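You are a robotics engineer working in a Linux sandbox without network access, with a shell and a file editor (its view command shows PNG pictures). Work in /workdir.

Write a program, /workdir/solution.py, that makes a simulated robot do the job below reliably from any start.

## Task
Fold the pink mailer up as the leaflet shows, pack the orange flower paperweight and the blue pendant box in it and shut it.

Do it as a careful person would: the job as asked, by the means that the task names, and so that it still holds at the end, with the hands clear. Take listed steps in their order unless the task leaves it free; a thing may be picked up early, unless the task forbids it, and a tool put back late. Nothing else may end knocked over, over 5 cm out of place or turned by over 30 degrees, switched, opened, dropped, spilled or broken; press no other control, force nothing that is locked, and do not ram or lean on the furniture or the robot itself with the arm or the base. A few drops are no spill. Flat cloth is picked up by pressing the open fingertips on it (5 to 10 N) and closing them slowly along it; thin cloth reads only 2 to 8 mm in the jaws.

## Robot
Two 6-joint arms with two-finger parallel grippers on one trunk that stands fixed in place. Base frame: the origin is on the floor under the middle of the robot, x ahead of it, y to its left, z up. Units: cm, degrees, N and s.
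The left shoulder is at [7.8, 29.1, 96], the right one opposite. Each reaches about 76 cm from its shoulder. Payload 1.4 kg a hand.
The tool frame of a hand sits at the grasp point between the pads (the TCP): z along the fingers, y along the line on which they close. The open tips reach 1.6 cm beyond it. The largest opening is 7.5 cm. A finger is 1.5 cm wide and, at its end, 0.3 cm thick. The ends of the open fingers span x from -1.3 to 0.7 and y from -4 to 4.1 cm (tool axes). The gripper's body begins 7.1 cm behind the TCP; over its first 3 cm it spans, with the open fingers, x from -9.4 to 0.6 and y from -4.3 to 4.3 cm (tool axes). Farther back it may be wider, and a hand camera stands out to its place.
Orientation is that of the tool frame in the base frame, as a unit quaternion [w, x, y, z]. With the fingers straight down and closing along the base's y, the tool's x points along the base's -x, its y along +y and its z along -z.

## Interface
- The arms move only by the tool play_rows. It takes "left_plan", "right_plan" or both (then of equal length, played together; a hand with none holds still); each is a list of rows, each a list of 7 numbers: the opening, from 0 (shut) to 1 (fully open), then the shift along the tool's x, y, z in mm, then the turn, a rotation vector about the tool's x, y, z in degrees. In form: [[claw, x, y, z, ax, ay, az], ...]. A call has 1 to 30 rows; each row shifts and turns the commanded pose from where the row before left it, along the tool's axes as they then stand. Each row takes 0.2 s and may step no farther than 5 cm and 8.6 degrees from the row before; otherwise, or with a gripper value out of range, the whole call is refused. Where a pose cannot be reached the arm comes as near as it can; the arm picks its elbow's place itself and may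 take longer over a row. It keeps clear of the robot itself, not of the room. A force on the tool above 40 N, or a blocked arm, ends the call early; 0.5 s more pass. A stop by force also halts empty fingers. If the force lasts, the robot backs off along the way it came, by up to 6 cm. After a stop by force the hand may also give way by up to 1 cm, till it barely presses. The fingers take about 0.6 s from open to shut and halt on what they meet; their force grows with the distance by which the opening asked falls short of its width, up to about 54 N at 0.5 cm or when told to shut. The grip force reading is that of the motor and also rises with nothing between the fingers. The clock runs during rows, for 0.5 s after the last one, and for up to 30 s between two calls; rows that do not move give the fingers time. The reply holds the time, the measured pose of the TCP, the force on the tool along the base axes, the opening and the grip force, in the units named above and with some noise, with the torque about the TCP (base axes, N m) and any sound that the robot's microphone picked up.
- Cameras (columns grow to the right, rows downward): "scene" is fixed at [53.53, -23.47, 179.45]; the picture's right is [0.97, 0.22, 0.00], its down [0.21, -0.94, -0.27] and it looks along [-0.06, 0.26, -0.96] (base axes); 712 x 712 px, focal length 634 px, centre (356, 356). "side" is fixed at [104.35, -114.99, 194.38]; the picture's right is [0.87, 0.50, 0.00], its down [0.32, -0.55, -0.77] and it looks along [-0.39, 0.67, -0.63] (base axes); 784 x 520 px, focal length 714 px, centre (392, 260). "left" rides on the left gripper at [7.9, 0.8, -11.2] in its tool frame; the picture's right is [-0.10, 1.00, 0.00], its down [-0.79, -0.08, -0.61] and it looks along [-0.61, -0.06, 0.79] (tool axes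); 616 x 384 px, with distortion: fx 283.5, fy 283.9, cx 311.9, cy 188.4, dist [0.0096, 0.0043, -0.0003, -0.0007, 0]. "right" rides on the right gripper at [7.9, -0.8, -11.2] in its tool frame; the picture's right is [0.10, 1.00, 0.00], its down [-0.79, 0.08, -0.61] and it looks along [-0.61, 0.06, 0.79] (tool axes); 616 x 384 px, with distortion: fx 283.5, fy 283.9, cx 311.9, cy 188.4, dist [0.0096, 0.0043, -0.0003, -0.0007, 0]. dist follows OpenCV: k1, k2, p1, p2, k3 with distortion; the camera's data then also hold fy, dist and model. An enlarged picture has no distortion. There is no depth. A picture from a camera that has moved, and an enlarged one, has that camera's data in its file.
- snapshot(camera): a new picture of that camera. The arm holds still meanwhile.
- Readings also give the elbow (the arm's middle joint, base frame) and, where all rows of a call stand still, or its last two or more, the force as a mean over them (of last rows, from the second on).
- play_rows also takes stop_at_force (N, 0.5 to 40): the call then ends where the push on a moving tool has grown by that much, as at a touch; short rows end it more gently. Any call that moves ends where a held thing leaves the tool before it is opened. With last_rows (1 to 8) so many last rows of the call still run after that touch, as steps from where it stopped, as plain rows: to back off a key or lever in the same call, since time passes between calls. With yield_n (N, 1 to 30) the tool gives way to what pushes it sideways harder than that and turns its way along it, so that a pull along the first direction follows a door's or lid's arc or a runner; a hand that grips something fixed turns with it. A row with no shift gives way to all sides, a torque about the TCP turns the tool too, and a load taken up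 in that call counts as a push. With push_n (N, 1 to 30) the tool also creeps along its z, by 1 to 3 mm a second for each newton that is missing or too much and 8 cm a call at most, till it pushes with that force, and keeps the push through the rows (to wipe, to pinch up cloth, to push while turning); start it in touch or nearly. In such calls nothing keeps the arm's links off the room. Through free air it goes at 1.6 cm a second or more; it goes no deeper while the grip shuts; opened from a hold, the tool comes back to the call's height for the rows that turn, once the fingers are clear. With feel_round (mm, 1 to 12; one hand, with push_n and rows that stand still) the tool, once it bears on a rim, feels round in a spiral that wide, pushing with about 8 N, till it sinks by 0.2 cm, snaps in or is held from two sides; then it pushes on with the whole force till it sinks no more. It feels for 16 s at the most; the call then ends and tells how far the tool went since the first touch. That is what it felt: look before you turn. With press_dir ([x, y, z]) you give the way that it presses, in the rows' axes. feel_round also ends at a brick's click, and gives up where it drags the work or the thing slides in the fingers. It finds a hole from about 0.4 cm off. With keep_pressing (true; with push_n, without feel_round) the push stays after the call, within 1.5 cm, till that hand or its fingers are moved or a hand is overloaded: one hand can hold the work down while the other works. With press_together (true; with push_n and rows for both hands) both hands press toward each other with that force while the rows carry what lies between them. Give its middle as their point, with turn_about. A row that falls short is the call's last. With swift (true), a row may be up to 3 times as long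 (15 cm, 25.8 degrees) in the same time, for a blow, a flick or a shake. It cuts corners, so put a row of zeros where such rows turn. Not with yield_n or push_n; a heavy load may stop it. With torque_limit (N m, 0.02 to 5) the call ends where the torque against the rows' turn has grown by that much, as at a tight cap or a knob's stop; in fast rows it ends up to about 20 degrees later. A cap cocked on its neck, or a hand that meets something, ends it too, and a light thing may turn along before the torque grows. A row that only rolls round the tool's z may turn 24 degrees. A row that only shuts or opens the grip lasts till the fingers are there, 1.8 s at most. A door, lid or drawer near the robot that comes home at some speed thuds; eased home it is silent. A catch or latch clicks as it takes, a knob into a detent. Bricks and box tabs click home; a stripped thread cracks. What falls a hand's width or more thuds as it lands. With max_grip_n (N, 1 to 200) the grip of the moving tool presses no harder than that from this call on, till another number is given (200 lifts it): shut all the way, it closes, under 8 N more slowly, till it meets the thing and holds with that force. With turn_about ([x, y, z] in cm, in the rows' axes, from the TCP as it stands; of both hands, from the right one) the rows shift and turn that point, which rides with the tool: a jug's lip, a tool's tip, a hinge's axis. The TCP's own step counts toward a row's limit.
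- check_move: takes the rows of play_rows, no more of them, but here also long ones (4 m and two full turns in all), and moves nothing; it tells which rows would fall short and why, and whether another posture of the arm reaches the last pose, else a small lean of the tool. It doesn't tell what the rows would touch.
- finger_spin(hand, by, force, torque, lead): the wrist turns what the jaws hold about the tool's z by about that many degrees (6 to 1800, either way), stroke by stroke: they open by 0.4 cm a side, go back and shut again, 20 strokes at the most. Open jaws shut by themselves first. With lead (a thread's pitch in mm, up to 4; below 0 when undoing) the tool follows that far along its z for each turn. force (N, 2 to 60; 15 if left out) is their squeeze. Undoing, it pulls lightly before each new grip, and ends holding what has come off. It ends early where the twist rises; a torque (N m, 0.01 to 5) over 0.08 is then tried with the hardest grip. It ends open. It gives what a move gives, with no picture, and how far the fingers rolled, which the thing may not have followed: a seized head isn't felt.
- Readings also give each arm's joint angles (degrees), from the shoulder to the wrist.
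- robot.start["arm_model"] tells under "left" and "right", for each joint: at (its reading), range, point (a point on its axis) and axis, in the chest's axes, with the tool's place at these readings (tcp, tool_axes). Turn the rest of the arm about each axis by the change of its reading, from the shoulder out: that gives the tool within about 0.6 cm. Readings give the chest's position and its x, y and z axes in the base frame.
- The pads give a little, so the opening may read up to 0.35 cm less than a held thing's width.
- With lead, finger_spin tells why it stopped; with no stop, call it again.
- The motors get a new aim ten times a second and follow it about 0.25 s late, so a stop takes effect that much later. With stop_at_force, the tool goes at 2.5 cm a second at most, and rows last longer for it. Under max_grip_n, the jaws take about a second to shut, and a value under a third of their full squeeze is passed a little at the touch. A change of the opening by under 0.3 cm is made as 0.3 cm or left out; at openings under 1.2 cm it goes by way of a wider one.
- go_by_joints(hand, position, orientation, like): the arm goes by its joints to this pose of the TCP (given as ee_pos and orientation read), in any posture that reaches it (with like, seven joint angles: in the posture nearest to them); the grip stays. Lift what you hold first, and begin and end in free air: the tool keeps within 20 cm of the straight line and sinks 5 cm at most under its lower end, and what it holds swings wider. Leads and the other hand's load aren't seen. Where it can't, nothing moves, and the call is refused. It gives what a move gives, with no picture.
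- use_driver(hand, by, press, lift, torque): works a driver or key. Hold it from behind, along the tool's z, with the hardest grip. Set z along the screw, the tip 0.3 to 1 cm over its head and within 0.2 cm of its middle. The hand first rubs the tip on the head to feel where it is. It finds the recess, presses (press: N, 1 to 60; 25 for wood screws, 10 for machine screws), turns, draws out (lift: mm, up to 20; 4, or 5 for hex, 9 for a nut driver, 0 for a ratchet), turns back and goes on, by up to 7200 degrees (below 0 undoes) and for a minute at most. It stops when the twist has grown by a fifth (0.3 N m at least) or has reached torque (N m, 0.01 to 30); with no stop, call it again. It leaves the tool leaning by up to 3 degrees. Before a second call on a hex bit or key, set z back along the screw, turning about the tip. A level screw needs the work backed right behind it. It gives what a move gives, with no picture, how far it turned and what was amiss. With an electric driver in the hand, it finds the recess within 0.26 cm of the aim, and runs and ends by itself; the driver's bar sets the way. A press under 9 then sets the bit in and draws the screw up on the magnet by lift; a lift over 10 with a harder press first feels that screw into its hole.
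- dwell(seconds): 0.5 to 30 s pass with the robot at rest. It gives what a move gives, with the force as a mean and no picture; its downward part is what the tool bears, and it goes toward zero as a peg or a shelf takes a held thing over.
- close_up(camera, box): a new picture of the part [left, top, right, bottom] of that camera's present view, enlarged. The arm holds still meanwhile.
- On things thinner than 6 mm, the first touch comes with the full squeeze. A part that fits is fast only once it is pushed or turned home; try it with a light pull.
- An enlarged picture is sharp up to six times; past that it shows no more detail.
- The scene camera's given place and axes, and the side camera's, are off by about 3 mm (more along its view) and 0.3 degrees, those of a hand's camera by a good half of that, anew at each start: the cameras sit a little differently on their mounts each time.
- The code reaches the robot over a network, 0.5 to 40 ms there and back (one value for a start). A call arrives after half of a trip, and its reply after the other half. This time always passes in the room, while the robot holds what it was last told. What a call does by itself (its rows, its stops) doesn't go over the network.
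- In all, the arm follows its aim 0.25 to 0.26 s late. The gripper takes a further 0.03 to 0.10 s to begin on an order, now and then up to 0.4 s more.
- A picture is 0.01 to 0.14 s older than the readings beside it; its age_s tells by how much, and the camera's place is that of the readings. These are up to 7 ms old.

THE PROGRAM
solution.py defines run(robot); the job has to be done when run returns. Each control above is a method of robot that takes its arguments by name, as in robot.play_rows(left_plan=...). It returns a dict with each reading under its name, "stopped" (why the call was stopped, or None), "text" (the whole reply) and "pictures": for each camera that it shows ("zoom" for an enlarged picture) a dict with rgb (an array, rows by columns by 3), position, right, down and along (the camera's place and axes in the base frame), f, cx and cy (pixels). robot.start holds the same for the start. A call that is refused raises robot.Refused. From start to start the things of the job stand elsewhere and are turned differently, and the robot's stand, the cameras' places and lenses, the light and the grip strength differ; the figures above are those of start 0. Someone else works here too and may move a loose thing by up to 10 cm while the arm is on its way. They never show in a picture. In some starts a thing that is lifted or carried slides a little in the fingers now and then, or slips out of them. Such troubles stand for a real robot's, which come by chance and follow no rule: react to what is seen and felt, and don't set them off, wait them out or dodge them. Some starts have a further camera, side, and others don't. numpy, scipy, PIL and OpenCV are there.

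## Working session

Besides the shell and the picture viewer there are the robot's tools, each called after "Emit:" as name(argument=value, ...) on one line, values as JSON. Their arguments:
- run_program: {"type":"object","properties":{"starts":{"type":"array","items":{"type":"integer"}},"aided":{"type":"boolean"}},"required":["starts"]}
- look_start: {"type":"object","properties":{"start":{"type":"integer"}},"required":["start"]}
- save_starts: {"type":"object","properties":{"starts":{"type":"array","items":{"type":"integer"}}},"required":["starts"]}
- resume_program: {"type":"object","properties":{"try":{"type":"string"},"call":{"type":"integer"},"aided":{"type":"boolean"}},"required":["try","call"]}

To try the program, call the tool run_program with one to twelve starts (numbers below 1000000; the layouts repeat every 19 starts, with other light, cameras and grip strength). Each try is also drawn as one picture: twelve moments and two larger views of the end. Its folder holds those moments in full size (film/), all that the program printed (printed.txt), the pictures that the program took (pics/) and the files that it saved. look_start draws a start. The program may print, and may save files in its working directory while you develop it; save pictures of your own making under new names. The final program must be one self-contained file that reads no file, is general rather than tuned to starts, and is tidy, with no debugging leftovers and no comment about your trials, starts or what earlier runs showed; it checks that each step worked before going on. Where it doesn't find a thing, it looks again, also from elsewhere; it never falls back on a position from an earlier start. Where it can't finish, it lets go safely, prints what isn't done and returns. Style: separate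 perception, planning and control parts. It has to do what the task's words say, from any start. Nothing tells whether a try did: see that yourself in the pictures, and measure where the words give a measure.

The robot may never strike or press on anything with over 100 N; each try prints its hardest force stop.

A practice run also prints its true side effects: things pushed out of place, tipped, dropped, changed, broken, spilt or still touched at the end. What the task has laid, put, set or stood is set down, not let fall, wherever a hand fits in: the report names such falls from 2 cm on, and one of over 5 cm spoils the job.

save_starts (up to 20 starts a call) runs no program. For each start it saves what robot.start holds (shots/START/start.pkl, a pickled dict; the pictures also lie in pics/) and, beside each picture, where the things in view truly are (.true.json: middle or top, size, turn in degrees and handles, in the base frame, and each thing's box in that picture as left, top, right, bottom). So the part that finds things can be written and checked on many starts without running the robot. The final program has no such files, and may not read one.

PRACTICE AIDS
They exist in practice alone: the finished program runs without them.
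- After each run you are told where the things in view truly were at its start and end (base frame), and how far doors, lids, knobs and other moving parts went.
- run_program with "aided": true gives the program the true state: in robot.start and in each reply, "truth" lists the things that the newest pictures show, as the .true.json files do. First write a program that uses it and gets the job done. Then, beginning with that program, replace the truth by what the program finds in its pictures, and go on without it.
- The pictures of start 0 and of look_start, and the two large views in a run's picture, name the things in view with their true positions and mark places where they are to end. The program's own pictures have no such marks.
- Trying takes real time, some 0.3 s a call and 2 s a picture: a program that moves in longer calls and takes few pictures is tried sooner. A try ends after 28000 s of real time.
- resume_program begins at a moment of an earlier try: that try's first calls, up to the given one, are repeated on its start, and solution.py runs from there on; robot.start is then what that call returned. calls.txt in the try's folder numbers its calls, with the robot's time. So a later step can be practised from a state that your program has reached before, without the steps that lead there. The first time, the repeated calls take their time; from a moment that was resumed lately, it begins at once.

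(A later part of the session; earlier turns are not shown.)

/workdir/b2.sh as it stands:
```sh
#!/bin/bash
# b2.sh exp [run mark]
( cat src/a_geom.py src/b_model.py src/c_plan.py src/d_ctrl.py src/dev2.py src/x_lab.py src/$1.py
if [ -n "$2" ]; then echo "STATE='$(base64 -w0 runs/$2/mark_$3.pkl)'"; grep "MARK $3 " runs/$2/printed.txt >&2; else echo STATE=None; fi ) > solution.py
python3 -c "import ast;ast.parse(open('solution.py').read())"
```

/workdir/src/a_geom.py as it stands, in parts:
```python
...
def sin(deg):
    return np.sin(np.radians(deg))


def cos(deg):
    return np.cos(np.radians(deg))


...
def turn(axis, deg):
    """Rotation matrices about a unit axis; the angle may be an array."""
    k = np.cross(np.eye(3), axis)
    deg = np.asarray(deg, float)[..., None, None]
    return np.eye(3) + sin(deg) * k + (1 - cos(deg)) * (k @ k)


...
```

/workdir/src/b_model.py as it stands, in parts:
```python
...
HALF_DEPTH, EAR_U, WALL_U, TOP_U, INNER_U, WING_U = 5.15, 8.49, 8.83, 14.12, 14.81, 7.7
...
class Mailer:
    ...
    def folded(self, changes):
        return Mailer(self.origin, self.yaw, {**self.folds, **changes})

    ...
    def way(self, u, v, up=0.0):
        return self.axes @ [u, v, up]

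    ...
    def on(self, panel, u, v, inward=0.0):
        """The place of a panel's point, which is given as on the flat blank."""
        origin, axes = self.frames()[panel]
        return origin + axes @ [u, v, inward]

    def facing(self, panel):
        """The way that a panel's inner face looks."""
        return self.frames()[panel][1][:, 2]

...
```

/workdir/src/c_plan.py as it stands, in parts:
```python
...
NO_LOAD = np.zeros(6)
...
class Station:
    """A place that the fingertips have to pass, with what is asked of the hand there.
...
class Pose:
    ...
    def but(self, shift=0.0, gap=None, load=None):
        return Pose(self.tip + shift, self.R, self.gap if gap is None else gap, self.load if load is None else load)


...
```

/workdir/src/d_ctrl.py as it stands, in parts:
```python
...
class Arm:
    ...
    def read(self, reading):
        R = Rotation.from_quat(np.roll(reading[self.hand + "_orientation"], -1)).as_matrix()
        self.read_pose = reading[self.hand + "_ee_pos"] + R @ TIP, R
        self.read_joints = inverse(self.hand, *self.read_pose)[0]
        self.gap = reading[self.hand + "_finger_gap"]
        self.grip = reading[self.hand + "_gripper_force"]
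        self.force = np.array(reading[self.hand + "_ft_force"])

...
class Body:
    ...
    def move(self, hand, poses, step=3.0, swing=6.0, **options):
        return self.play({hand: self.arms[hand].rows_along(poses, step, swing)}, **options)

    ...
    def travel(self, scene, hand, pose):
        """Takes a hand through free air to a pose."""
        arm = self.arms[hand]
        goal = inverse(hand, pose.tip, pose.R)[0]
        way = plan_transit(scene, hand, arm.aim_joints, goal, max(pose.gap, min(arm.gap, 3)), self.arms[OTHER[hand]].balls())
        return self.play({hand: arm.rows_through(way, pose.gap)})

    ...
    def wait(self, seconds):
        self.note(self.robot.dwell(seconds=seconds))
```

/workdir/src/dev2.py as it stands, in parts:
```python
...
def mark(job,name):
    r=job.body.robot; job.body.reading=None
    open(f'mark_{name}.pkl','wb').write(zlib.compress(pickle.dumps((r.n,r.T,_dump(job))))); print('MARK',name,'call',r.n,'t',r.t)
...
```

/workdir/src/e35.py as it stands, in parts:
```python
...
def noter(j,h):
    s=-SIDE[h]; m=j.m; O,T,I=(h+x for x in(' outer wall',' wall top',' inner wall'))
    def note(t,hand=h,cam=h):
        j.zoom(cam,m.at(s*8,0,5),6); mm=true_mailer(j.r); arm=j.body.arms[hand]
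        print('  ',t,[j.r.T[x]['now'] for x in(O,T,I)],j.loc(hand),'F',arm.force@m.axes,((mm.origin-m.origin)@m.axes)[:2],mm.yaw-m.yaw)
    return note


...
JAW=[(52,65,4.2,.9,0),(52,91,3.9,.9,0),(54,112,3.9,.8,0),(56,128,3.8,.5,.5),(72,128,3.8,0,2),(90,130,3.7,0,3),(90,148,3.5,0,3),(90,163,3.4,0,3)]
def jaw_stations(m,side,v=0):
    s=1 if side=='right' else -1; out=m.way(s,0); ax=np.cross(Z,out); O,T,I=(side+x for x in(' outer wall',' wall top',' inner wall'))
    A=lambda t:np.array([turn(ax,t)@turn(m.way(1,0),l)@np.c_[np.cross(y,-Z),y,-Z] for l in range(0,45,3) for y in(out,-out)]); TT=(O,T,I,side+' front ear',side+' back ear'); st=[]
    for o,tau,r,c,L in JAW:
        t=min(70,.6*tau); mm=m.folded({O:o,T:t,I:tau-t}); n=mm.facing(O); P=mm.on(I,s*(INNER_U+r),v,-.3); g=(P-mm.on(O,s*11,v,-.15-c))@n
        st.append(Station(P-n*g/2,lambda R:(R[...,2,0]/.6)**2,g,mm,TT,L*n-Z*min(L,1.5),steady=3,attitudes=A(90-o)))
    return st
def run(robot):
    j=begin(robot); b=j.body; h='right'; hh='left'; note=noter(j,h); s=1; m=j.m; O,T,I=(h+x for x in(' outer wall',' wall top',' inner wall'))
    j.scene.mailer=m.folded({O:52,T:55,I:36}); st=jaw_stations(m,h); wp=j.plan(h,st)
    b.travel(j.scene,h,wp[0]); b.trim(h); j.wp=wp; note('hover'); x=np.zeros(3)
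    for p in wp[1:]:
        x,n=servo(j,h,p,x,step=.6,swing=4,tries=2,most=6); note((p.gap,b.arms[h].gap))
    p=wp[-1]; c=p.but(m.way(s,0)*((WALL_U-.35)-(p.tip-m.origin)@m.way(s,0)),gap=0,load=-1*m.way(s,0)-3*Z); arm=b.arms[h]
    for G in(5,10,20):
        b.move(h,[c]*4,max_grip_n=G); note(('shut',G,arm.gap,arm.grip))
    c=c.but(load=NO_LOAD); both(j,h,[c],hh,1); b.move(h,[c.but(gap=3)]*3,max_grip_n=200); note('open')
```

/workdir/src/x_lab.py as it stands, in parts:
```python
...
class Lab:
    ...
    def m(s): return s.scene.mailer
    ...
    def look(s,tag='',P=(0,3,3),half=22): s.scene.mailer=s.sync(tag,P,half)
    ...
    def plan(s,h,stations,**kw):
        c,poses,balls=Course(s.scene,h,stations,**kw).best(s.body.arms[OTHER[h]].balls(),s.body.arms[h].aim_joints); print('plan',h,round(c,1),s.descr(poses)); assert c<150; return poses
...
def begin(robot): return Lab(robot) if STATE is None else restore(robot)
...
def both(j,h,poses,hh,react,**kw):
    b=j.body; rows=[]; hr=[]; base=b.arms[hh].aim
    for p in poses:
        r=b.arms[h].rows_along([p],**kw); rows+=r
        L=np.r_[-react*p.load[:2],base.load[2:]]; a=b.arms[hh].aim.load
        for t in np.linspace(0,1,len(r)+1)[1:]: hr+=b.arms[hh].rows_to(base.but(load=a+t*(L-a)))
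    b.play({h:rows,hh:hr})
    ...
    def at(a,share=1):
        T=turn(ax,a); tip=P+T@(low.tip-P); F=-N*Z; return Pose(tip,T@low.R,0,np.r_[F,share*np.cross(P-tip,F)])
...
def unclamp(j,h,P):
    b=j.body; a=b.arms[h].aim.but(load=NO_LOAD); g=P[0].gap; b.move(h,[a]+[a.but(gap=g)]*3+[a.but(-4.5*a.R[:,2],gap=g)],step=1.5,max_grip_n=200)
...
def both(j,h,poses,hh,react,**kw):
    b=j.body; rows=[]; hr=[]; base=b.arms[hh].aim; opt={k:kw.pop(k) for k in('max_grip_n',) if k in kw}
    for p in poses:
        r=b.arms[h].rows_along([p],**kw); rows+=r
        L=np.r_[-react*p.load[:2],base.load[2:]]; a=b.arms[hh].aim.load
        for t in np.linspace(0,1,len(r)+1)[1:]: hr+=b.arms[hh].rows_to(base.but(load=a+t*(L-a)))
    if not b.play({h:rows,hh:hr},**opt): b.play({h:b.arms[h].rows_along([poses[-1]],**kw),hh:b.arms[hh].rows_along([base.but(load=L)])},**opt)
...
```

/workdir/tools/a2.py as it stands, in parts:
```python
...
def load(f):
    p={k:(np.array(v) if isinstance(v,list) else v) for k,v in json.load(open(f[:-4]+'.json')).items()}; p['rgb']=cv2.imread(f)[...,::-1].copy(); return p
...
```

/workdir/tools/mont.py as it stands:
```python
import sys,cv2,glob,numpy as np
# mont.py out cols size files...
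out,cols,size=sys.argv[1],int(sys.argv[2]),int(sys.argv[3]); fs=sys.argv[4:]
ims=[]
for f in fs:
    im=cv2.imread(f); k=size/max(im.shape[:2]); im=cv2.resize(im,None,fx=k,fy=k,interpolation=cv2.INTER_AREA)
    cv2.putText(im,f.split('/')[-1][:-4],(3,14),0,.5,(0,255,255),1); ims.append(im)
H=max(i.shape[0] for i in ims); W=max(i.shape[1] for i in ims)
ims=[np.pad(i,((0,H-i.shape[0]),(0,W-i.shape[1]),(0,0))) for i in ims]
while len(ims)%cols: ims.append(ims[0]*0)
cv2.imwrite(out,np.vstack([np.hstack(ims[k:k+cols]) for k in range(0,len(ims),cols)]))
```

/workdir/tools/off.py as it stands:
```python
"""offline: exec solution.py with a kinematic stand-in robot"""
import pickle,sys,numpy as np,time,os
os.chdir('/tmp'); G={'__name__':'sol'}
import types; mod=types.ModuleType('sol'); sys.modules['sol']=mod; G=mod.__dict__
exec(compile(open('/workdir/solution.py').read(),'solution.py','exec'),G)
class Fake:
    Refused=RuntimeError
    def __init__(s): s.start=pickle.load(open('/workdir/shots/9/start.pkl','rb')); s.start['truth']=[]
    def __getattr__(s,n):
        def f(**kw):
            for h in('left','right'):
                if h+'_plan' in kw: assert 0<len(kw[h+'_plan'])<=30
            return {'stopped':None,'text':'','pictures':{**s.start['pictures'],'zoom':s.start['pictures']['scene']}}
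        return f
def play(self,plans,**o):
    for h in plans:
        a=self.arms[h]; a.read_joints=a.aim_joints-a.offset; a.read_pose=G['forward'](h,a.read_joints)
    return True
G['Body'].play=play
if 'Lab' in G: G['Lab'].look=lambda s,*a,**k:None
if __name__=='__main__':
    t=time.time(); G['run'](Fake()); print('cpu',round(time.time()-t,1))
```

Emit:
resume_program(try="058_start9", call=330, aided=true)

```text
start 9: the program ran to its end; ended at 654 s after 34 calls; force stops 0; side effects: pm box left front ear is still touched; pm box left back ear is still touched; pm box right side is still touched; pm box right inner is still touched; picture: runs/059_start9/film.png
truly, at the start (base frame, cm): pink mailer middle [41.8, 21.4, 74.1], turned -86.0 degrees; orange flower paperweight middle [52.8, -17.4, 76.2], turned -56.0 degrees; pink mailer inside top [42.2, 21.4, 74.3], turned -86.0 degrees; blue pendant box middle [61.5, -11.5, 76.1], turned -51.0 degrees; pink mailer front wall middle [34.1, 20.8, 74.1], turned to 0.0 degrees (shut 90.0, open 0.0); pink mailer left front ear middle [33.4, 31.5, 74.1], turned to -0.0 degrees (shut 90.0, open 0.0); pink mailer right front ear middle [35.0, 10.1, 74.1], turned to -0.0 degrees (shut 90.0, open 0.0); pink mailer left outer wall middle [41.0, 32.8, 74.1], turned to -0.0 degrees (shut 90.0, open 0.0); pink mailer right outer wall middle [42.7, 9.9, 74.1], turned to -0.0 degrees (shut 90.0, open 0.0); pink mailer left wall top middle [40.8, 35.8, 74.1], turned to -0.0 degrees (shut 90.0, open 0.0); pink mailer back wall middle [49.6, 21.9, 74.1], turned to -0.0 degrees (shut 90.0, open 0.0); pink mailer left inner wall middle [40.6, 38.7, 74.1], turned to -0.0 degrees (shut 90.0, open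 0.0); pink mailer right wall top middle [42.9, 6.9, 74.1], turned to -0.0 degrees (shut 90.0, open 0.0); pink mailer left back ear middle [48.7, 32.6, 74.1], turned to 0.0 degrees (shut 90.0, open 0.0); pink mailer right back ear middle [50.3, 11.2, 74.1], turned to 0.0 degrees (shut 90.0, open 0.0); pink mailer right inner wall middle [43.1, 4.0, 74.1], turned to -0.0 degrees (shut 90.0, open 0.0)
truly, at the end (base frame, cm): pink mailer middle [42.2, 17.2, 74.1], turned -86.0 degrees; orange flower paperweight middle [52.8, -17.4, 76.2], turned -56.0 degrees; pink mailer inside top [42.6, 17.3, 74.3], turned -86.0 degrees; blue pendant box middle [61.5, -11.5, 76.1], turned -51.0 degrees; pink mailer right wall top middle [42.9, 7.9, 79.7], turned to 28.0 degrees (shut 90.0, open 0.0); pink mailer left back ear middle [44.4, 26.0, 76.6], turned to 88.5 degrees (shut 90.0, open 0.0); pink mailer right inner wall middle [42.7, 10.4, 79.2], turned to 89.3 degrees (shut 90.0, open 0.0); pink mailer left front ear middle [38.7, 25.7, 76.6], turned to 83.9 degrees (shut 90.0, open 0.0); pink mailer right outer wall middle [42.9, 8.1, 76.8], turned to 82.5 degrees (shut 90.0, open 0.0); pink mailer left outer wall middle [41.3, 28.7, 74.2], turned to 0.1 degrees (shut 90.0, open 0.0); pink mailer right front ear middle [40.0, 8.6, 76.6], turned to 91.4 degrees (shut 90.0, open 0.0); pink mailer right back ear middle [45.7, 9.0, 76.6], turned to 89.1 degrees (shut 90.0, open 0.0); pink mailer left wall top middle [41.1, 31.7, 74.2], turned to -0.1 degrees (shut 90.0, open 0.0); pink mailer right lid wing middle [47.8, 8.0, 84.5], turned to 0.4 degrees (shut 90.0, open 0.0); pink mailer left lid wing middle [45.5, 26.9, 84.5], turned to 27.4 degrees (shut 90.0, open 0.0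); pink mailer left inner wall middle [40.9, 34.4, 75.1], turned to 22.3 degrees (shut 90.0, open 0.0)
truly, parts that move: pink mailer front wall turns from 90 (shut) to 0 (open) degrees: 0 at the start, 0 to 87.3 on the way, 87.3 at the end; pink mailer left front ear turns from 90 (shut) to 0 (open) degrees: -0 at the start, -0 to 85.8 on the way, 83.9 at the end; pink mailer right front ear turns from 90 (shut) to 0 (open) degrees: -0 at the start, -0 to 137.6 on the way, 91.4 at the end; pink mailer left outer wall turns from 90 (shut) to 0 (open) degrees: -0 at the start, -0 to 0.1 on the way, 0.1 at the end; pink mailer right outer wall turns from 90 (shut) to 0 (open) degrees: -0 at the start, -0 to 90.5 on the way, 82.5 at the end; pink mailer left wall top turns from 90 (shut) to 0 (open) degrees: -0 at the start, -0.1 to -0 on the way, -0.1 at the end; pink mailer back wall turns from 90 (shut) to 0 (open) degrees: -0 at the start, -0 to 89.8 on the way, 89.8 at the end; pink mailer left inner wall turns from 90 (shut) to 0 (open) degrees: -0 at the start, -0 to 22.4 on the way, 22.3 at the end
plan right 16.3 47@-43/x-110 47@-43/x-110 46@-44/x-109 46@-49/x-110 40@-67/x-103 36@-90/x-90 36@-90/x-90 36@-90/x-90
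   hover [52.1, 54.1, 35.6] [12.18  0.07  7.51] F [ 2.47 -3.89  0.8 ] [-0.  -0.1] 0.0
   (np.float64(5.517079912093813), 5.53) [52.1, 54.1, 35.6] [10.99 -0.01  5.92] F [ 4.73 -4.97  2.2 ] [-0.  -0.1] 0.0
   (np.float64(5.314484585431306), 5.24) [57.1, 65.1, 41.1] [9.78 0.18 4.92] F [ 3.74 -4.53  2.3 ] [-0.  -0.1] 0.0
   (np.float64(4.477527214645525), 4.42) [56.9, 72.2, 45.5] [9.25 0.1  4.41] F [ 1.49 -0.35  5.8 ] [-0.  -0.1] 0.0
   (np.float64(3.977527214645519), 4.0) [75.0, 64.4, 50.9] [7.69 0.11 4.72] F [ 7.31 -5.66  7.5 ] [-0.  -0.1] 0.0
   (np.float64(3.8255886307884586), 3.81) [79.7, 35.9, 80.7] [7.41 0.06 5.25] F [10.15 -7.26 12.7 ] [-0.1  0.1] 1.0
   (np.float64(2.907519762005427), 3.15) [83.7, 8.8, 106.7] [7.63 0.35 5.28] F [-0.87 -2.07 15.  ] [-0.1  0.1] 2.0
   (np.float64(2.079343131188493), 2.69) [85.1, 5.3, 110.2] [7.72 0.53 5.35] F [ 2.43 -4.99 13.5 ] [-0.09  0.2 ] 2.0
   ('shut', 5, 2.74, 8.9) [84.8, 9.4, 106.4] [7.7  0.52 5.41] F [-2.43 -0.72 11.  ] [-0.09  0.2 ] 2.0
   ('shut', 10, 2.74, 9.1) [84.8, 9.7, 106.2] [7.7  0.52 5.41] F [-3.32 -0.48 10.4 ] [-0.09  0.2 ] 2.0
   ('shut', 20, 2.63, 17.0) [85.1, 6.8, 109.1] [7.7  0.53 5.41] F [-2.4  -0.02 11.6 ] [-0.09  0.2 ] 2.0
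   open [82.5, 28.0, 89.3] [7.84 0.85 5.48] F [ 3.66 -4.13  4.9 ] [-0.09  0.2 ] 2.0
```

```bash
cd /workdir
python3 - <<'E'
s=open('src/e35.py').read()
a=s.index('JAW=['); b=s.index('def run(')
s=s[:a]+'''def jaw_stations(m,side,v=0):
    s=1 if side=='right' else -1; out=m.way(s,0); ax=np.cross(Z,out); O,T,I=(side+x for x in(' outer wall',' wall top',' inner wall'))
    A=lambda t:np.array([turn(ax,t)@turn(m.way(1,0),l)@np.c_[np.cross(y,-Z),y,-Z] for l in range(0,45,3) for y in(out,-out)]); TT=(O,T,I,side+' front ear',side+' back ear'); st=[]; lk=lambda R:(R[...,2,0]/.6)**2
    inw=lambda t:Z*sin(t)-out*cos(t)
    for o,r,c,L in((52,7.5,.8,0),(52,3.8,.7,0),(70,3.8,0,2),(90,3.7,0,3.5)):
        mm=m.folded({O:o,T:55,I:36}); st.append(Station(mm.on(O,s*(WALL_U+r),v,-.15-c)+inw(38)*3.75,lk,7.5,mm,TT,L*mm.facing(O),steady=3,attitudes=A(38)))
    for tau,r,t,L in((88,3.8,32,3.5),(115,3.7,20,3.5),(135,3.6,10,3),(150,3.5,4,3),(165,3.4,0,3)):
        k=min(70,.6*tau); mm=m.folded({O:90,T:k,I:tau-k}); P=mm.on(I,s*(INNER_U+r),v,-.3); g=(WALL_U+.15-(P-m.origin)@out)/cos(t)
        st.append(Station(P-inw(t)*g/2,lk,g,mm,TT,-L*out-Z*1.5,steady=3,attitudes=A(t)))
    return st
'''+s[b:]
s=s.replace("note((p.gap,b.arms[h].gap))","note(b.arms[h].gap)")
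open('src/e35.py','w').write(s)
E
./b2.sh e35 058_start9 HV && python3 tools/off.py | cut -c1-120
```

```text
plan right 14.1 49@-47/x-112 49@-47/x-112 49@-47/x-112 49@-47/x-112 45@-51/x-109 41@-65/x-104 37@-77/x-97 36@-85/x-93 36
   hover [52.1, 54.1, 35.6] [11.24 -0.    7.78] F [-1.    0.13 -1.  ] [-0.  -0.1] 0.0
   4.83 [52.1, 54.1, 35.6] [8.88 0.   4.93] F [-1.    0.13 -1.  ] [-0.  -0.1] 0.0
   4.83 [52.1, 54.1, 35.6] [7.32 0.   5.98] F [-1.    0.13 -1.  ] [-0.  -0.1] 0.0
   4.83 [52.1, 54.1, 35.6] [6.02 0.   6.16] F [-1.    0.13 -1.  ] [-0.  -0.1] 0.0
   4.83 [52.1, 54.1, 35.6] [6.74 0.   4.89] F [-1.    0.13 -1.  ] [-0.  -0.1] 0.0
   4.83 [52.1, 54.1, 35.6] [6.84 0.   3.62] F [-1.    0.13 -1.  ] [-0.  -0.1] 0.0
   4.83 [52.1, 54.1, 35.6] [7.2  0.   3.03] F [-1.    0.13 -1.  ] [-0.  -0.1] 0.0
   4.83 [52.1, 54.1, 35.6] [ 7.58 -0.    2.7 ] F [-1.    0.13 -1.  ] [-0.  -0.1] 0.0
   4.83 [52.1, 54.1, 35.6] [ 8.   -0.    2.47] F [-1.    0.13 -1.  ] [-0.  -0.1] 0.0
   ('shut', 5, 4.83, 0.0) [52.1, 54.1, 35.6] [8.48 0.   2.47] F [-1.    0.13 -1.  ] [-0.  -0.1] 0.0
   ('shut', 10, 4.83, 0.0) [52.1, 54.1, 35.6] [8.48 0.   2.47] F [-1.    0.13 -1.  ] [-0.  -0.1] 0.0
   ('shut', 20, 4.83, 0.0) [52.1, 54.1, 35.6] [8.48 0.   2.47] F [-1.    0.13 -1.  ] [-0.  -0.1] 0.0
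   open [52.1, 54.1, 35.6] [8.48 0.   2.47] F [-1.    0.13 -1.  ] [-0.  -0.1] 0.0
cpu 0.2MARK HV call 330 t 0
```

Emit:
resume_program(try="058_start9", call=330, aided=true)

```text
start 9: the program ran to its end; ended at 652 s after 33 calls; force stops 0; side effects: pm box left front ear is still touched; pm box left back ear is still touched; pm box right inner is still touched; picture: runs/060_start9/film.png
truly, at the start (base frame, cm): pink mailer middle [41.8, 21.4, 74.1], turned -86.0 degrees; orange flower paperweight middle [52.8, -17.4, 76.2], turned -56.0 degrees; pink mailer inside top [42.2, 21.4, 74.3], turned -86.0 degrees; blue pendant box middle [61.5, -11.5, 76.1], turned -51.0 degrees; pink mailer front wall middle [34.1, 20.8, 74.1], turned to 0.0 degrees (shut 90.0, open 0.0); pink mailer left front ear middle [33.4, 31.5, 74.1], turned to -0.0 degrees (shut 90.0, open 0.0); pink mailer right front ear middle [35.0, 10.1, 74.1], turned to -0.0 degrees (shut 90.0, open 0.0); pink mailer left outer wall middle [41.0, 32.8, 74.1], turned to -0.0 degrees (shut 90.0, open 0.0); pink mailer right outer wall middle [42.7, 9.9, 74.1], turned to -0.0 degrees (shut 90.0, open 0.0); pink mailer left wall top middle [40.8, 35.8, 74.1], turned to -0.0 degrees (shut 90.0, open 0.0); pink mailer back wall middle [49.6, 21.9, 74.1], turned to -0.0 degrees (shut 90.0, open 0.0); pink mailer left inner wall middle [40.6, 38.7, 74.1], turned to -0.0 degrees (shut 90.0, open 0.0); pink mailer right wall top middle [42.9, 6.9, 74.1], turned to -0.0 degrees (shut 90.0, open 0.0); pink mailer left back ear middle [48.7, 32.6, 74.1], turned to 0.0 degrees (shut 90.0, open 0.0); pink mailer right back ear middle [50.3, 11.2, 74.1], turned to 0.0 degrees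 (shut 90.0, open 0.0); pink mailer right inner wall middle [43.1, 4.0, 74.1], turned to -0.0 degrees (shut 90.0, open 0.0)
truly, at the end (base frame, cm): pink mailer middle [41.9, 17.1, 74.1], turned -87.0 degrees; orange flower paperweight middle [52.8, -17.4, 76.2], turned -56.0 degrees; blue pendant box middle [61.5, -11.5, 76.1], turned -51.0 degrees; pink mailer right inner wall middle [42.3, 10.0, 77.3], turned to 74.5 degrees (shut 90.0, open 0.0); pink mailer right outer wall middle [42.3, 8.2, 76.8], turned to 87.7 degrees (shut 90.0, open 0.0); pink mailer right wall top middle [42.3, 8.4, 79.5], turned to 79.2 degrees (shut 90.0, open 0.0); pink mailer left back ear middle [44.5, 25.7, 76.7], turned to 89.0 degrees (shut 90.0, open 0.0); pink mailer right front ear middle [39.3, 8.5, 76.8], turned to 89.4 degrees (shut 90.0, open 0.0); pink mailer right back ear middle [45.2, 8.7, 76.7], turned to 89.3 degrees (shut 90.0, open 0.0); pink mailer left front ear middle [38.5, 25.6, 76.8], turned to 84.9 degrees (shut 90.0, open 0.0); pink mailer left outer wall middle [41.4, 28.6, 74.2], turned to 1.0 degrees (shut 90.0, open 0.0); pink mailer left wall top middle [41.3, 31.6, 74.3], turned to -0.1 degrees (shut 90.0, open 0.0); pink mailer left lid wing middle [45.9, 26.7, 84.5], turned to 27.4 degrees (shut 90.0, open 0.0); pink mailer left inner wall middle [41.2, 34.3, 75.3], turned to 22.3 degrees (shut 90.0, open 0.0); pink mailer right lid wing middle [47.6, 7.7, 84.5], turned to 0.3 degrees (shut 90.0, open 0.0); pink mailer front wall middle [36.7, 16.9, 76.8], turned to 87.6 degrees (shut 90.0, open 0.0)
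truly, parts that move: pink mailer front wall turns from 90 (shut) to 0 (open) degrees: 0 at the start, 0 to 87.6 on the way, 87.6 at the end; pink mailer left front ear turns from 90 (shut) to 0 (open) degrees: -0 at the start, -0 to 85.3 on the way, 84.9 at the end; pink mailer right front ear turns from 90 (shut) to 0 (open) degrees: -0 at the start, -0 to 91.3 on the way, 89.4 at the end; pink mailer left outer wall turns from 90 (shut) to 0 (open) degrees: -0 at the start, -0 to 1.1 on the way, 1 at the end; pink mailer right outer wall turns from 90 (shut) to 0 (open) degrees: -0 at the start, -0 to 90.5 on the way, 87.7 at the end; pink mailer left wall top turns from 90 (shut) to 0 (open) degrees: -0 at the start, -0.1 to -0 on the way, -0.1 at the end; pink mailer back wall turns from 90 (shut) to 0 (open) degrees: -0 at the start, -0 to 89.8 on the way, 89.8 at the end; pink mailer left inner wall turns from 90 (shut) to 0 (open) degrees: -0 at the start, -0 to 22.3 on the way, 22.3 at the end
plan right 14.1 49@-47/x-112 49@-47/x-112 49@-47/x-112 49@-47/x-112 45@-51/x-109 41@-65/x-104 37@-77/x-97 36@-85/x-93 36@-90/x-90
   hover [42.4, 54.0, 35.6] [11.    0.08  8.06] F [-3.57  3.93 -3.2 ] [-0.  -0.1] 0.0
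   7.5 [42.4, 54.0, 35.6] [ 8.91 -0.2   4.74] F [ 5.04 -4.68  2.4 ] [-0.  -0.1] 0.0
   7.5 [76.9, 54.0, 35.5] [6.65 0.08 6.48] F [ 2.42 -2.29 -1.8 ] [-0.  -0.1] 0.0
   7.5 [90.4, 54.0, 35.5] [5.69 0.01 6.49] F [ 6.71 -5.64  1.5 ] [-0.  -0.1] 0.0
   5.31 [87.2, 57.0, 36.1] [ 6.56 -0.1   4.75] F [ 6.15 -4.32  3.2 ] [-0.  -0.1] 0.0
   4.51 [87.9, 73.2, 45.1] [ 6.64 -0.13  3.58] F [ 5.14 -4.58  2.7 ] [-0.  -0.1] 0.0
   3.51 [86.8, 84.9, 52.4] [ 7.07 -0.14  2.99] F [ 6.33 -4.92  3.  ] [-0.  -0.1] 0.0
   2.81 [88.0, 88.9, 59.9] [ 7.32 -0.12  2.71] F [ 7.82 -5.28  2.5 ] [-0.  -0.1] 0.0
   1.89 [88.8, 88.8, 74.8] [ 7.79 -0.13  2.6 ] F [ 6.76 -7.04  3.4 ] [-0.  -0.1] 0.0
   ('shut', 5, 1.88, 3.6) [88.7, 88.8, 74.8] [ 7.83 -0.02  2.64] F [-6.08  3.41  2.8 ] [-0.  -0.1] 0.0
   ('shut', 10, 1.75, 6.8) [89.7, 82.9, 82.1] [ 7.79 -0.09  2.62] F [-2.7  2.8  1.9] [-0.  -0.1] 0.0
   ('shut', 20, 1.65, 17.4) [90.3, 79.7, 86.3] [ 7.8  -0.06  2.63] F [-2.2   2.88  1.9 ] [-0.  -0.1] 1.0
   open [87.7, 79.2, 74.6] [7.87 0.23 2.81] F [-5.4   2.99 -1.3 ] [-0.  -0.1] 1.0
```

```bash
cd /workdir && sed -i 's/for G in(5,10,20):/mark(j,"JW")\n    for G in(15,25,35,45,60):/; s/note(b.arms\[h\].gap)$/pass/' src/e35.py && ./b2.sh e35 058_start9 HV && python3 tools/off.py | tail -2| cut -c1-120
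```

```text
   open [52.1, 54.1, 35.6] [8.48 0.   2.47] F [-1.    0.13 -1.  ] [-0.  -0.1] 0.0
cpu 0.2MARK HV call 330 t 0
```

Emit:
resume_program(try="058_start9", call=330, aided=true)

```text
start 9: the program ran to its end; ended at 656 s after 29 calls; force stops 0; side effects: pm box left front ear is still touched; pm box left back ear is still touched; pm box right inner is still touched; picture: runs/061_start9/film.png
truly, at the start (base frame, cm): pink mailer middle [41.8, 21.4, 74.1], turned -86.0 degrees; orange flower paperweight middle [52.8, -17.4, 76.2], turned -56.0 degrees; pink mailer inside top [42.2, 21.4, 74.3], turned -86.0 degrees; blue pendant box middle [61.5, -11.5, 76.1], turned -51.0 degrees; pink mailer front wall middle [34.1, 20.8, 74.1], turned to 0.0 degrees (shut 90.0, open 0.0); pink mailer left front ear middle [33.4, 31.5, 74.1], turned to -0.0 degrees (shut 90.0, open 0.0); pink mailer right front ear middle [35.0, 10.1, 74.1], turned to -0.0 degrees (shut 90.0, open 0.0); pink mailer left outer wall middle [41.0, 32.8, 74.1], turned to -0.0 degrees (shut 90.0, open 0.0); pink mailer right outer wall middle [42.7, 9.9, 74.1], turned to -0.0 degrees (shut 90.0, open 0.0); pink mailer left wall top middle [40.8, 35.8, 74.1], turned to -0.0 degrees (shut 90.0, open 0.0); pink mailer back wall middle [49.6, 21.9, 74.1], turned to -0.0 degrees (shut 90.0, open 0.0); pink mailer left inner wall middle [40.6, 38.7, 74.1], turned to -0.0 degrees (shut 90.0, open 0.0); pink mailer right wall top middle [42.9, 6.9, 74.1], turned to -0.0 degrees (shut 90.0, open 0.0); pink mailer left back ear middle [48.7, 32.6, 74.1], turned to 0.0 degrees (shut 90.0, open 0.0); pink mailer right back ear middle [50.3, 11.2, 74.1], turned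 to 0.0 degrees (shut 90.0, open 0.0); pink mailer right inner wall middle [43.1, 4.0, 74.1], turned to -0.0 degrees (shut 90.0, open 0.0)
truly, at the end (base frame, cm): pink mailer middle [41.9, 17.1, 74.1], turned -87.0 degrees; orange flower paperweight middle [52.8, -17.4, 76.2], turned -56.0 degrees; pink mailer inside top [42.3, 17.1, 74.3], turned -87.0 degrees; blue pendant box middle [61.5, -11.5, 76.1], turned -51.0 degrees; pink mailer right inner wall middle [42.3, 9.7, 77.3], turned to 91.6 degrees (shut 90.0, open 0.0); pink mailer right outer wall middle [42.3, 8.2, 76.8], turned to 88.2 degrees (shut 90.0, open 0.0); pink mailer right wall top middle [42.3, 8.5, 79.6], turned to 69.3 degrees (shut 90.0, open 0.0); pink mailer left back ear middle [44.5, 25.8, 76.7], turned to 89.1 degrees (shut 90.0, open 0.0); pink mailer right front ear middle [39.3, 8.5, 76.8], turned to 89.4 degrees (shut 90.0, open 0.0); pink mailer left front ear middle [38.5, 25.7, 76.8], turned to 84.9 degrees (shut 90.0, open 0.0); pink mailer left outer wall middle [41.4, 28.6, 74.2], turned to 1.0 degrees (shut 90.0, open 0.0); pink mailer left wall top middle [41.3, 31.6, 74.2], turned to -0.1 degrees (shut 90.0, open 0.0); pink mailer left lid wing middle [45.9, 26.7, 84.5], turned to 27.4 degrees (shut 90.0, open 0.0); pink mailer left inner wall middle [41.2, 34.3, 75.3], turned to 22.3 degrees (shut 90.0, open 0.0); pink mailer right lid wing middle [47.6, 7.8, 84.5], turned to 0.3 degrees (shut 90.0, open 0.0); pink mailer back wall middle [47.1, 17.3, 76.8], turned to 89.9 degrees (shut 90.0, open 0.0)
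truly, parts that move: pink mailer front wall turns from 90 (shut) to 0 (open) degrees: 0 at the start, 0 to 87.6 on the way, 87.6 at the end; pink mailer left front ear turns from 90 (shut) to 0 (open) degrees: -0 at the start, -0 to 85.3 on the way, 84.9 at the end; pink mailer right front ear turns from 90 (shut) to 0 (open) degrees: -0 at the start, -0 to 91.3 on the way, 89.4 at the end; pink mailer left outer wall turns from 90 (shut) to 0 (open) degrees: -0 at the start, -0 to 1.2 on the way, 1 at the end; pink mailer right outer wall turns from 90 (shut) to 0 (open) degrees: -0 at the start, -0 to 90.5 on the way, 88.2 at the end; pink mailer left wall top turns from 90 (shut) to 0 (open) degrees: -0 at the start, -0.1 to -0 on the way, -0.1 at the end; pink mailer back wall turns from 90 (shut) to 0 (open) degrees: -0 at the start, -0 to 89.9 on the way, 89.9 at the end; pink mailer left inner wall turns from 90 (shut) to 0 (open) degrees: -0 at the start, -0 to 22.3 on the way, 22.3 at the end
plan right 14.1 49@-47/x-112 49@-47/x-112 49@-47/x-112 49@-47/x-112 45@-51/x-109 41@-65/x-104 37@-77/x-97 36@-85/x-93 36@-90/x-90
   hover [42.9, 54.0, 35.6] [11.    0.1   8.09] F [-3.87  3.84 -2.9 ] [-0.  -0.1] 0.0
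MARK JW call 346 t 645.8
   ('shut', 15, 1.67, 13.1) [89.8, 81.4, 84.4] [ 7.8  -0.04  2.7 ] F [-4.    3.04  1.9 ] [-0.  -0.1] 0.0
   ('shut', 25, 1.6, 21.3) [90.4, 78.6, 87.9] [ 7.79 -0.04  2.69] F [-5.47  3.79  2.4 ] [-0.  -0.1] 0.0
   ('shut', 35, 1.53, 30.9) [90.5, 77.1, 90.3] [ 7.81 -0.04  2.69] F [-3.82  2.43  2.  ] [-0.  -0.1] 0.0
   ('shut', 45, 0.85, 41.7) [90.0, 69.1, 110.9] [ 8.08 -0.06  2.69] F [-5.96  4.11  2.  ] [-0.  -0.1] 1.0
   ('shut', 60, 0.85, 41.4) [90.0, 69.1, 110.9] [ 8.08 -0.06  2.69] F [-5.25  4.29  2.8 ] [-0.  -0.1] 1.0
   open [88.2, 69.3, 91.6] [8.21 0.17 2.81] F [ 4.1  -2.84 -1.5 ] [-0.  -0.1] 1.0
```

```bash
cd /workdir
python3 - <<'E'
s=open('src/e35.py').read()
s=s[:s.index('def run(')]+'''def run(robot):
    j=begin(robot); b=j.body; h='right'; hh='left'; note=noter(j,h); s=1; m=j.m; wp=j.wp
    p=wp[-1]; c=p.but(m.way(s,0)*((WALL_U-.35)-(p.tip-m.origin)@m.way(s,0)),gap=0,load=-1*m.way(s,0)); arm=b.arms[h]
    for G,z in((15,4),(30,4),(45,4),(20,0),(10,0),(6,0),(4,0),(2.5,0),(2.5,-4),(4,-8),(6,-8),(10,-14),(20,-20)):
        b.move(h,[c.but(load=c.load[:3]+z*Z)]*3,max_grip_n=G); note((G,z,arm.gap,arm.grip))
    c=c.but(load=NO_LOAD); both(j,h,[c],hh,1); b.move(h,[c.but(gap=3)]*3,max_grip_n=200); note('open')
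'''
open('src/e36.py','w').write(s)
E
./b2.sh e36 061_start9 JW && python3 tools/off.py | tail -1| cut -c1-120
```

```text
cpu 0.1MARK JW call 346 t 645.8
```

Emit:
resume_program(try="061_start9", call=346, aided=true)

```text
start 9: the program ran to its end; ended at 666 s after 29 calls; force stops 0; side effects: pm box left front ear is still touched; pm box left back ear is still touched; picture: runs/062_start9/film.png
truly, at the start (base frame, cm): pink mailer middle [41.8, 21.4, 74.1], turned -86.0 degrees; orange flower paperweight middle [52.8, -17.4, 76.2], turned -56.0 degrees; pink mailer inside top [42.2, 21.4, 74.3], turned -86.0 degrees; blue pendant box middle [61.5, -11.5, 76.1], turned -51.0 degrees; pink mailer front wall middle [34.1, 20.8, 74.1], turned to 0.0 degrees (shut 90.0, open 0.0); pink mailer left front ear middle [33.4, 31.5, 74.1], turned to -0.0 degrees (shut 90.0, open 0.0); pink mailer right front ear middle [35.0, 10.1, 74.1], turned to -0.0 degrees (shut 90.0, open 0.0); pink mailer left outer wall middle [41.0, 32.8, 74.1], turned to -0.0 degrees (shut 90.0, open 0.0); pink mailer right outer wall middle [42.7, 9.9, 74.1], turned to -0.0 degrees (shut 90.0, open 0.0); pink mailer left wall top middle [40.8, 35.8, 74.1], turned to -0.0 degrees (shut 90.0, open 0.0); pink mailer back wall middle [49.6, 21.9, 74.1], turned to -0.0 degrees (shut 90.0, open 0.0); pink mailer left inner wall middle [40.6, 38.7, 74.1], turned to -0.0 degrees (shut 90.0, open 0.0); pink mailer right wall top middle [42.9, 6.9, 74.1], turned to -0.0 degrees (shut 90.0, open 0.0); pink mailer left back ear middle [48.7, 32.6, 74.1], turned to 0.0 degrees (shut 90.0, open 0.0); pink mailer right back ear middle [50.3, 11.2, 74.1], turned to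 0.0 degrees (shut 90.0, open 0.0); pink mailer right inner wall middle [43.1, 4.0, 74.1], turned to -0.0 degrees (shut 90.0, open 0.0)
truly, at the end (base frame, cm): pink mailer middle [41.9, 17.1, 74.2], turned -87.0 degrees; orange flower paperweight middle [52.8, -17.4, 76.2], turned -56.0 degrees; blue pendant box middle [61.5, -11.5, 76.1], turned -51.0 degrees; pink mailer right wall top middle [42.3, 8.6, 79.6], turned to 69.8 degrees (shut 90.0, open 0.0); pink mailer right inner wall middle [42.3, 9.0, 77.1], turned to 108.6 degrees (shut 90.0, open 0.0); pink mailer right outer wall middle [42.4, 8.3, 76.8], turned to 89.8 degrees (shut 90.0, open 0.0); pink mailer left back ear middle [44.5, 25.8, 76.7], turned to 89.2 degrees (shut 90.0, open 0.0); pink mailer right front ear middle [39.3, 8.5, 76.8], turned to 89.5 degrees (shut 90.0, open 0.0); pink mailer left front ear middle [38.5, 25.6, 76.8], turned to 85.3 degrees (shut 90.0, open 0.0); pink mailer left outer wall middle [41.4, 28.6, 74.2], turned to 0.8 degrees (shut 90.0, open 0.0); pink mailer left wall top middle [41.2, 31.6, 74.2], turned to -0.1 degrees (shut 90.0, open 0.0); pink mailer left lid wing middle [45.9, 26.7, 84.5], turned to 27.3 degrees (shut 90.0, open 0.0); pink mailer right lid wing middle [47.7, 7.8, 84.5], turned to 0.3 degrees (shut 90.0, open 0.0); pink mailer left inner wall middle [41.1, 34.3, 75.2], turned to 22.3 degrees (shut 90.0, open 0.0); pink mailer back wall middle [47.1, 17.4, 76.8], turned to 89.4 degrees (shut 90.0, open 0.0); pink mailer front wall middle [36.7, 16.9, 76.8], turned to 87.5 degrees (shut 90.0, open 0.0)
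truly, parts that move: pink mailer front wall turns from 90 (shut) to 0 (open) degrees: 0 at the start, 0 to 87.5 on the way, 87.5 at the end; pink mailer left front ear turns from 90 (shut) to 0 (open) degrees: -0 at the start, -0 to 85.3 on the way, 85.3 at the end; pink mailer right front ear turns from 90 (shut) to 0 (open) degrees: -0 at the start, -0 to 91.3 on the way, 89.5 at the end; pink mailer left outer wall turns from 90 (shut) to 0 (open) degrees: -0 at the start, -0 to 1.5 on the way, 0.8 at the end; pink mailer right outer wall turns from 90 (shut) to 0 (open) degrees: -0 at the start, -0 to 90.5 on the way, 89.8 at the end; pink mailer left wall top turns from 90 (shut) to 0 (open) degrees: -0 at the start, -0.1 to -0 on the way, -0.1 at the end; pink mailer back wall turns from 90 (shut) to 0 (open) degrees: -0 at the start, -0 to 89.8 on the way, 89.4 at the end; pink mailer left inner wall turns from 90 (shut) to 0 (open) degrees: -0 at the start, -0 to 22.3 on the way, 22.3 at the end
   (15, 4, 1.61, 10.8) [89.9, 79.3, 87.7] [7.84 0.14 2.95] F [-6.93  4.94 -1.6 ] [-0.  -0.1] 0.0
   (30, 4, 1.27, 25.5) [90.5, 71.5, 100.5] [7.87 0.1  3.09] F [-6.04  4.61 -1.5 ] [-0.  -0.1] 1.0
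   (45, 4, 0.87, 41.7) [89.9, 69.7, 110.3] [8.09 0.12 3.03] F [-5.86  4.11 -3.5 ] [-0.  -0.1] 1.0
   (20, 0, 0.85, 41.3) [90.0, 70.4, 109.7] [ 8.14 -0.07  2.63] F [ 4.77 -3.87  3.5 ] [-0.  -0.1] 1.0
   (10, 0, 0.85, 41.2) [90.0, 70.4, 109.7] [ 8.14 -0.06  2.62] F [ 5.37 -3.69  3.  ] [-0.  -0.1] 1.0
   (6, 0, 0.85, 41.5) [90.0, 70.4, 109.7] [ 8.14 -0.06  2.62] F [ 5.24 -4.79  3.4 ] [-0.  -0.1] 1.0
   (4, 0, 0.85, 41.9) [90.0, 70.4, 109.7] [ 8.14 -0.06  2.62] F [ 4.56 -4.06  3.6 ] [-0.  -0.1] 1.0
   (2.5, 0, 0.85, 41.4) [90.0, 70.4, 109.7] [ 8.14 -0.06  2.62] F [ 5.85 -4.31  4.5 ] [-0.  -0.1] 1.0
   (2.5, -4, 0.85, 41.1) [90.0, 70.4, 109.7] [ 8.08 -0.16  2.53] F [ 2.94 -1.9   7.3 ] [-0.  -0.1] 1.0
   (4, -8, 0.85, 41.0) [90.0, 70.4, 109.7] [ 8.1  -0.24  2.39] F [ 3.35 -1.62 10.8 ] [-0.  -0.1] 1.0
   (6, -8, 0.85, 41.1) [90.0, 70.4, 109.7] [ 8.1  -0.24  2.39] F [ 2.91 -2.6  11.7 ] [-0.  -0.1] 1.0
   (10, -14, 0.85, 41.3) [90.0, 70.4, 109.7] [ 8.21 -0.38  2.19] F [-1.11 -0.16 15.5 ] [-0.  -0.1] 1.0
   (20, -20, 0.85, 41.9) [90.0, 70.4, 109.7] [ 8.34 -0.5   1.94] F [ 2.14 -1.68 21.5 ] [-0.  -0.1] 1.0
   open [89.8, 69.8, 108.6] [7.95 0.51 3.25] F [ 1.34 -1.75 -1.7 ] [-0.  -0.1] 1.0
```

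```bash
cd /workdir && grep -i -c click runs/06[0-2]_start9/*.txt; grep TEXT runs/062_start9/printed.txt | head; tail -32 runs/062_start9/calls.txt | cut -c1-160 | head -12; ls runs/062_start9 runs/062_start9/pics | tail -8; cat runs/062_start9/pics/$(ls runs/062_start9/pics | grep json | tail -1) | head -c 600
```

```text
runs/060_start9/calls.txt:0
runs/060_start9/printed.txt:0
runs/061_start9/calls.txt:0
runs/061_start9/printed.txt:0
runs/062_start9/calls.txt:0
runs/062_start9/printed.txt:0
344 644.0 s play_rows
345 645.0 s play_rows
346 645.8 s play_rows
347 647.6 s play_rows
348 647.6 s close_up
349 648.8 s play_rows
350 648.8 s close_up
351 650.4 s play_rows
352 650.4 s close_up
353 651.8 s play_rows
354 651.8 s close_up
355 652.9 s play_rows
434_zoom.json
434_zoom.png
436_zoom.json
436_zoom.png
438_zoom.json
438_zoom.png
442_zoom.json
442_zoom.png
{"position": [28.46, 7.68, 83.24], "right": [-0.1333, 0.991, 0.0059], "down": [0.2691, 0.0304, 0.9626], "along": [0.9539, 0.1299, -0.2707], "f": 454.4, "cx": 310.8, "cy": 189.0, "age_s": 0.037}
```

```bash
cd /workdir && python3 tools/mont.py pics/m.png 3 620 runs/062_start9/pics/442_zoom.png runs/061_start9/pics/$(ls runs/061_start9/pics | grep zoom.png | tail -1) runs/062_start9/pics/438_zoom.png; python3 -c "
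import pickle;s=pickle.load(open('shots/9/start.pkl','rb'));print(s.keys())"
```

```text
dict_keys(['stopped', 'text', 'time_s', 'left_ee_pos', 'left_orientation', 'left_ft_force', 'left_moment', 'left_finger_gap', 'left_gripper_force', 'left_joint angles', 'left_elbow', 'right_ee_pos', 'right_orientation', 'right_ft_force', 'right_moment', 'right_finger_gap', 'right_gripper_force', 'right_joint angles', 'right_elbow', 'chest position', 'chest axes', 'pictures', 'arm_model'])
```

View /workdir/pics/m.png

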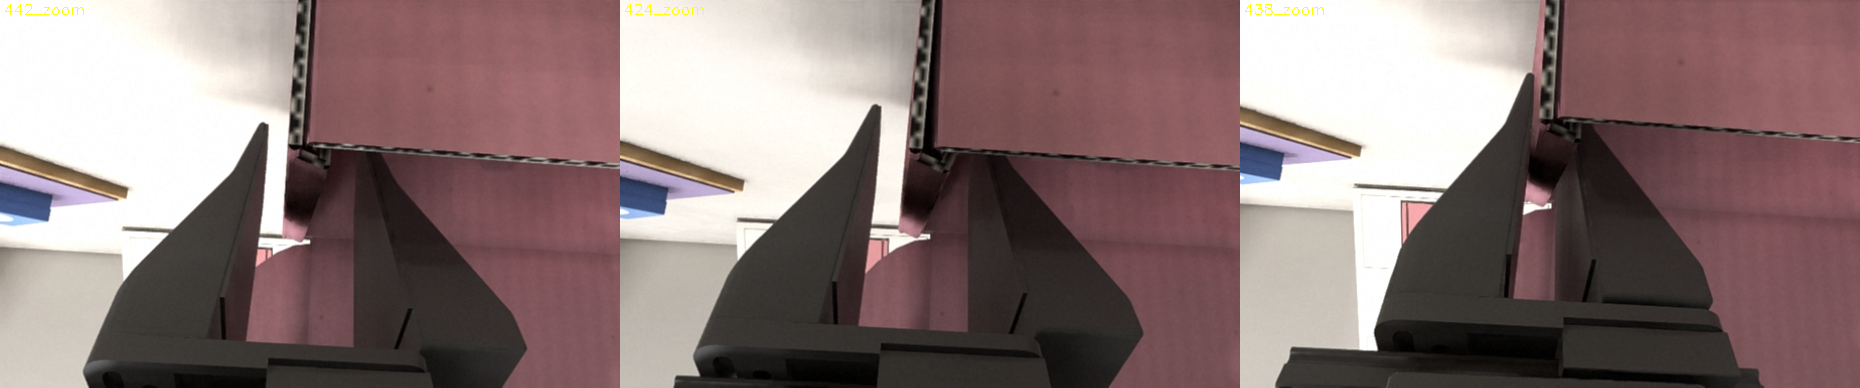

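```bash
cd /workdir
python3 - <<'E'
s=open('src/e36.py').read()
s=s.replace("((15,4),(30,4),(45,4),(20,0),(10,0),(6,0),(4,0),(2.5,0),(2.5,-4),(4,-8),(6,-8),(10,-14),(20,-20))","((15,4),(30,4),(45,4),(45,0),(45,-8))")
s+='''    O,T,I=(h+x for x in(' outer wall',' wall top',' inner wall')); b.move(h,[c.but(-6*c.R[:,2],gap=3)]); j.scene.mailer=m=m.folded({O:90,T:70,I:109}); note('clear'); mark(j,'CT')
    out=m.way(s,0); ax=np.cross(out,Z); A=np.array([turn(Z,w)@turn(ax,-80)@np.c_[np.cross(y,-Z),y,-Z] for w in range(-36,37,6) for y in(out,-out)])
    wp=j.plan(h,[Station(m.at(s*7.1,-1,z),lambda R:(R[...,0]@out/.4)**2,0,m,(O,T,I),attitudes=A) for z in(8.5,6)])
    b.travel(j.scene,h,wp[0]); b.move(h,wp[1:],step=1)
    for F in(4,8,12,18,24,30,12,0):
        b.move(h,[wp[1].but(load=-F*Z)]); note(F)
    b.move(h,wp[:1]); note('off'); unclamp(j,hh,j.hp); b.move(hh,[b.arms[hh].aim.but(3*Z)]); b.wait(10); j.look('free')
'''
open('src/e36.py','w').write(s)
E
./b2.sh e36 061_start9 JW && python3 tools/off.py | tail -1| cut -c1-120
```

```text
cpu 0.3MARK JW call 346 t 645.8
```

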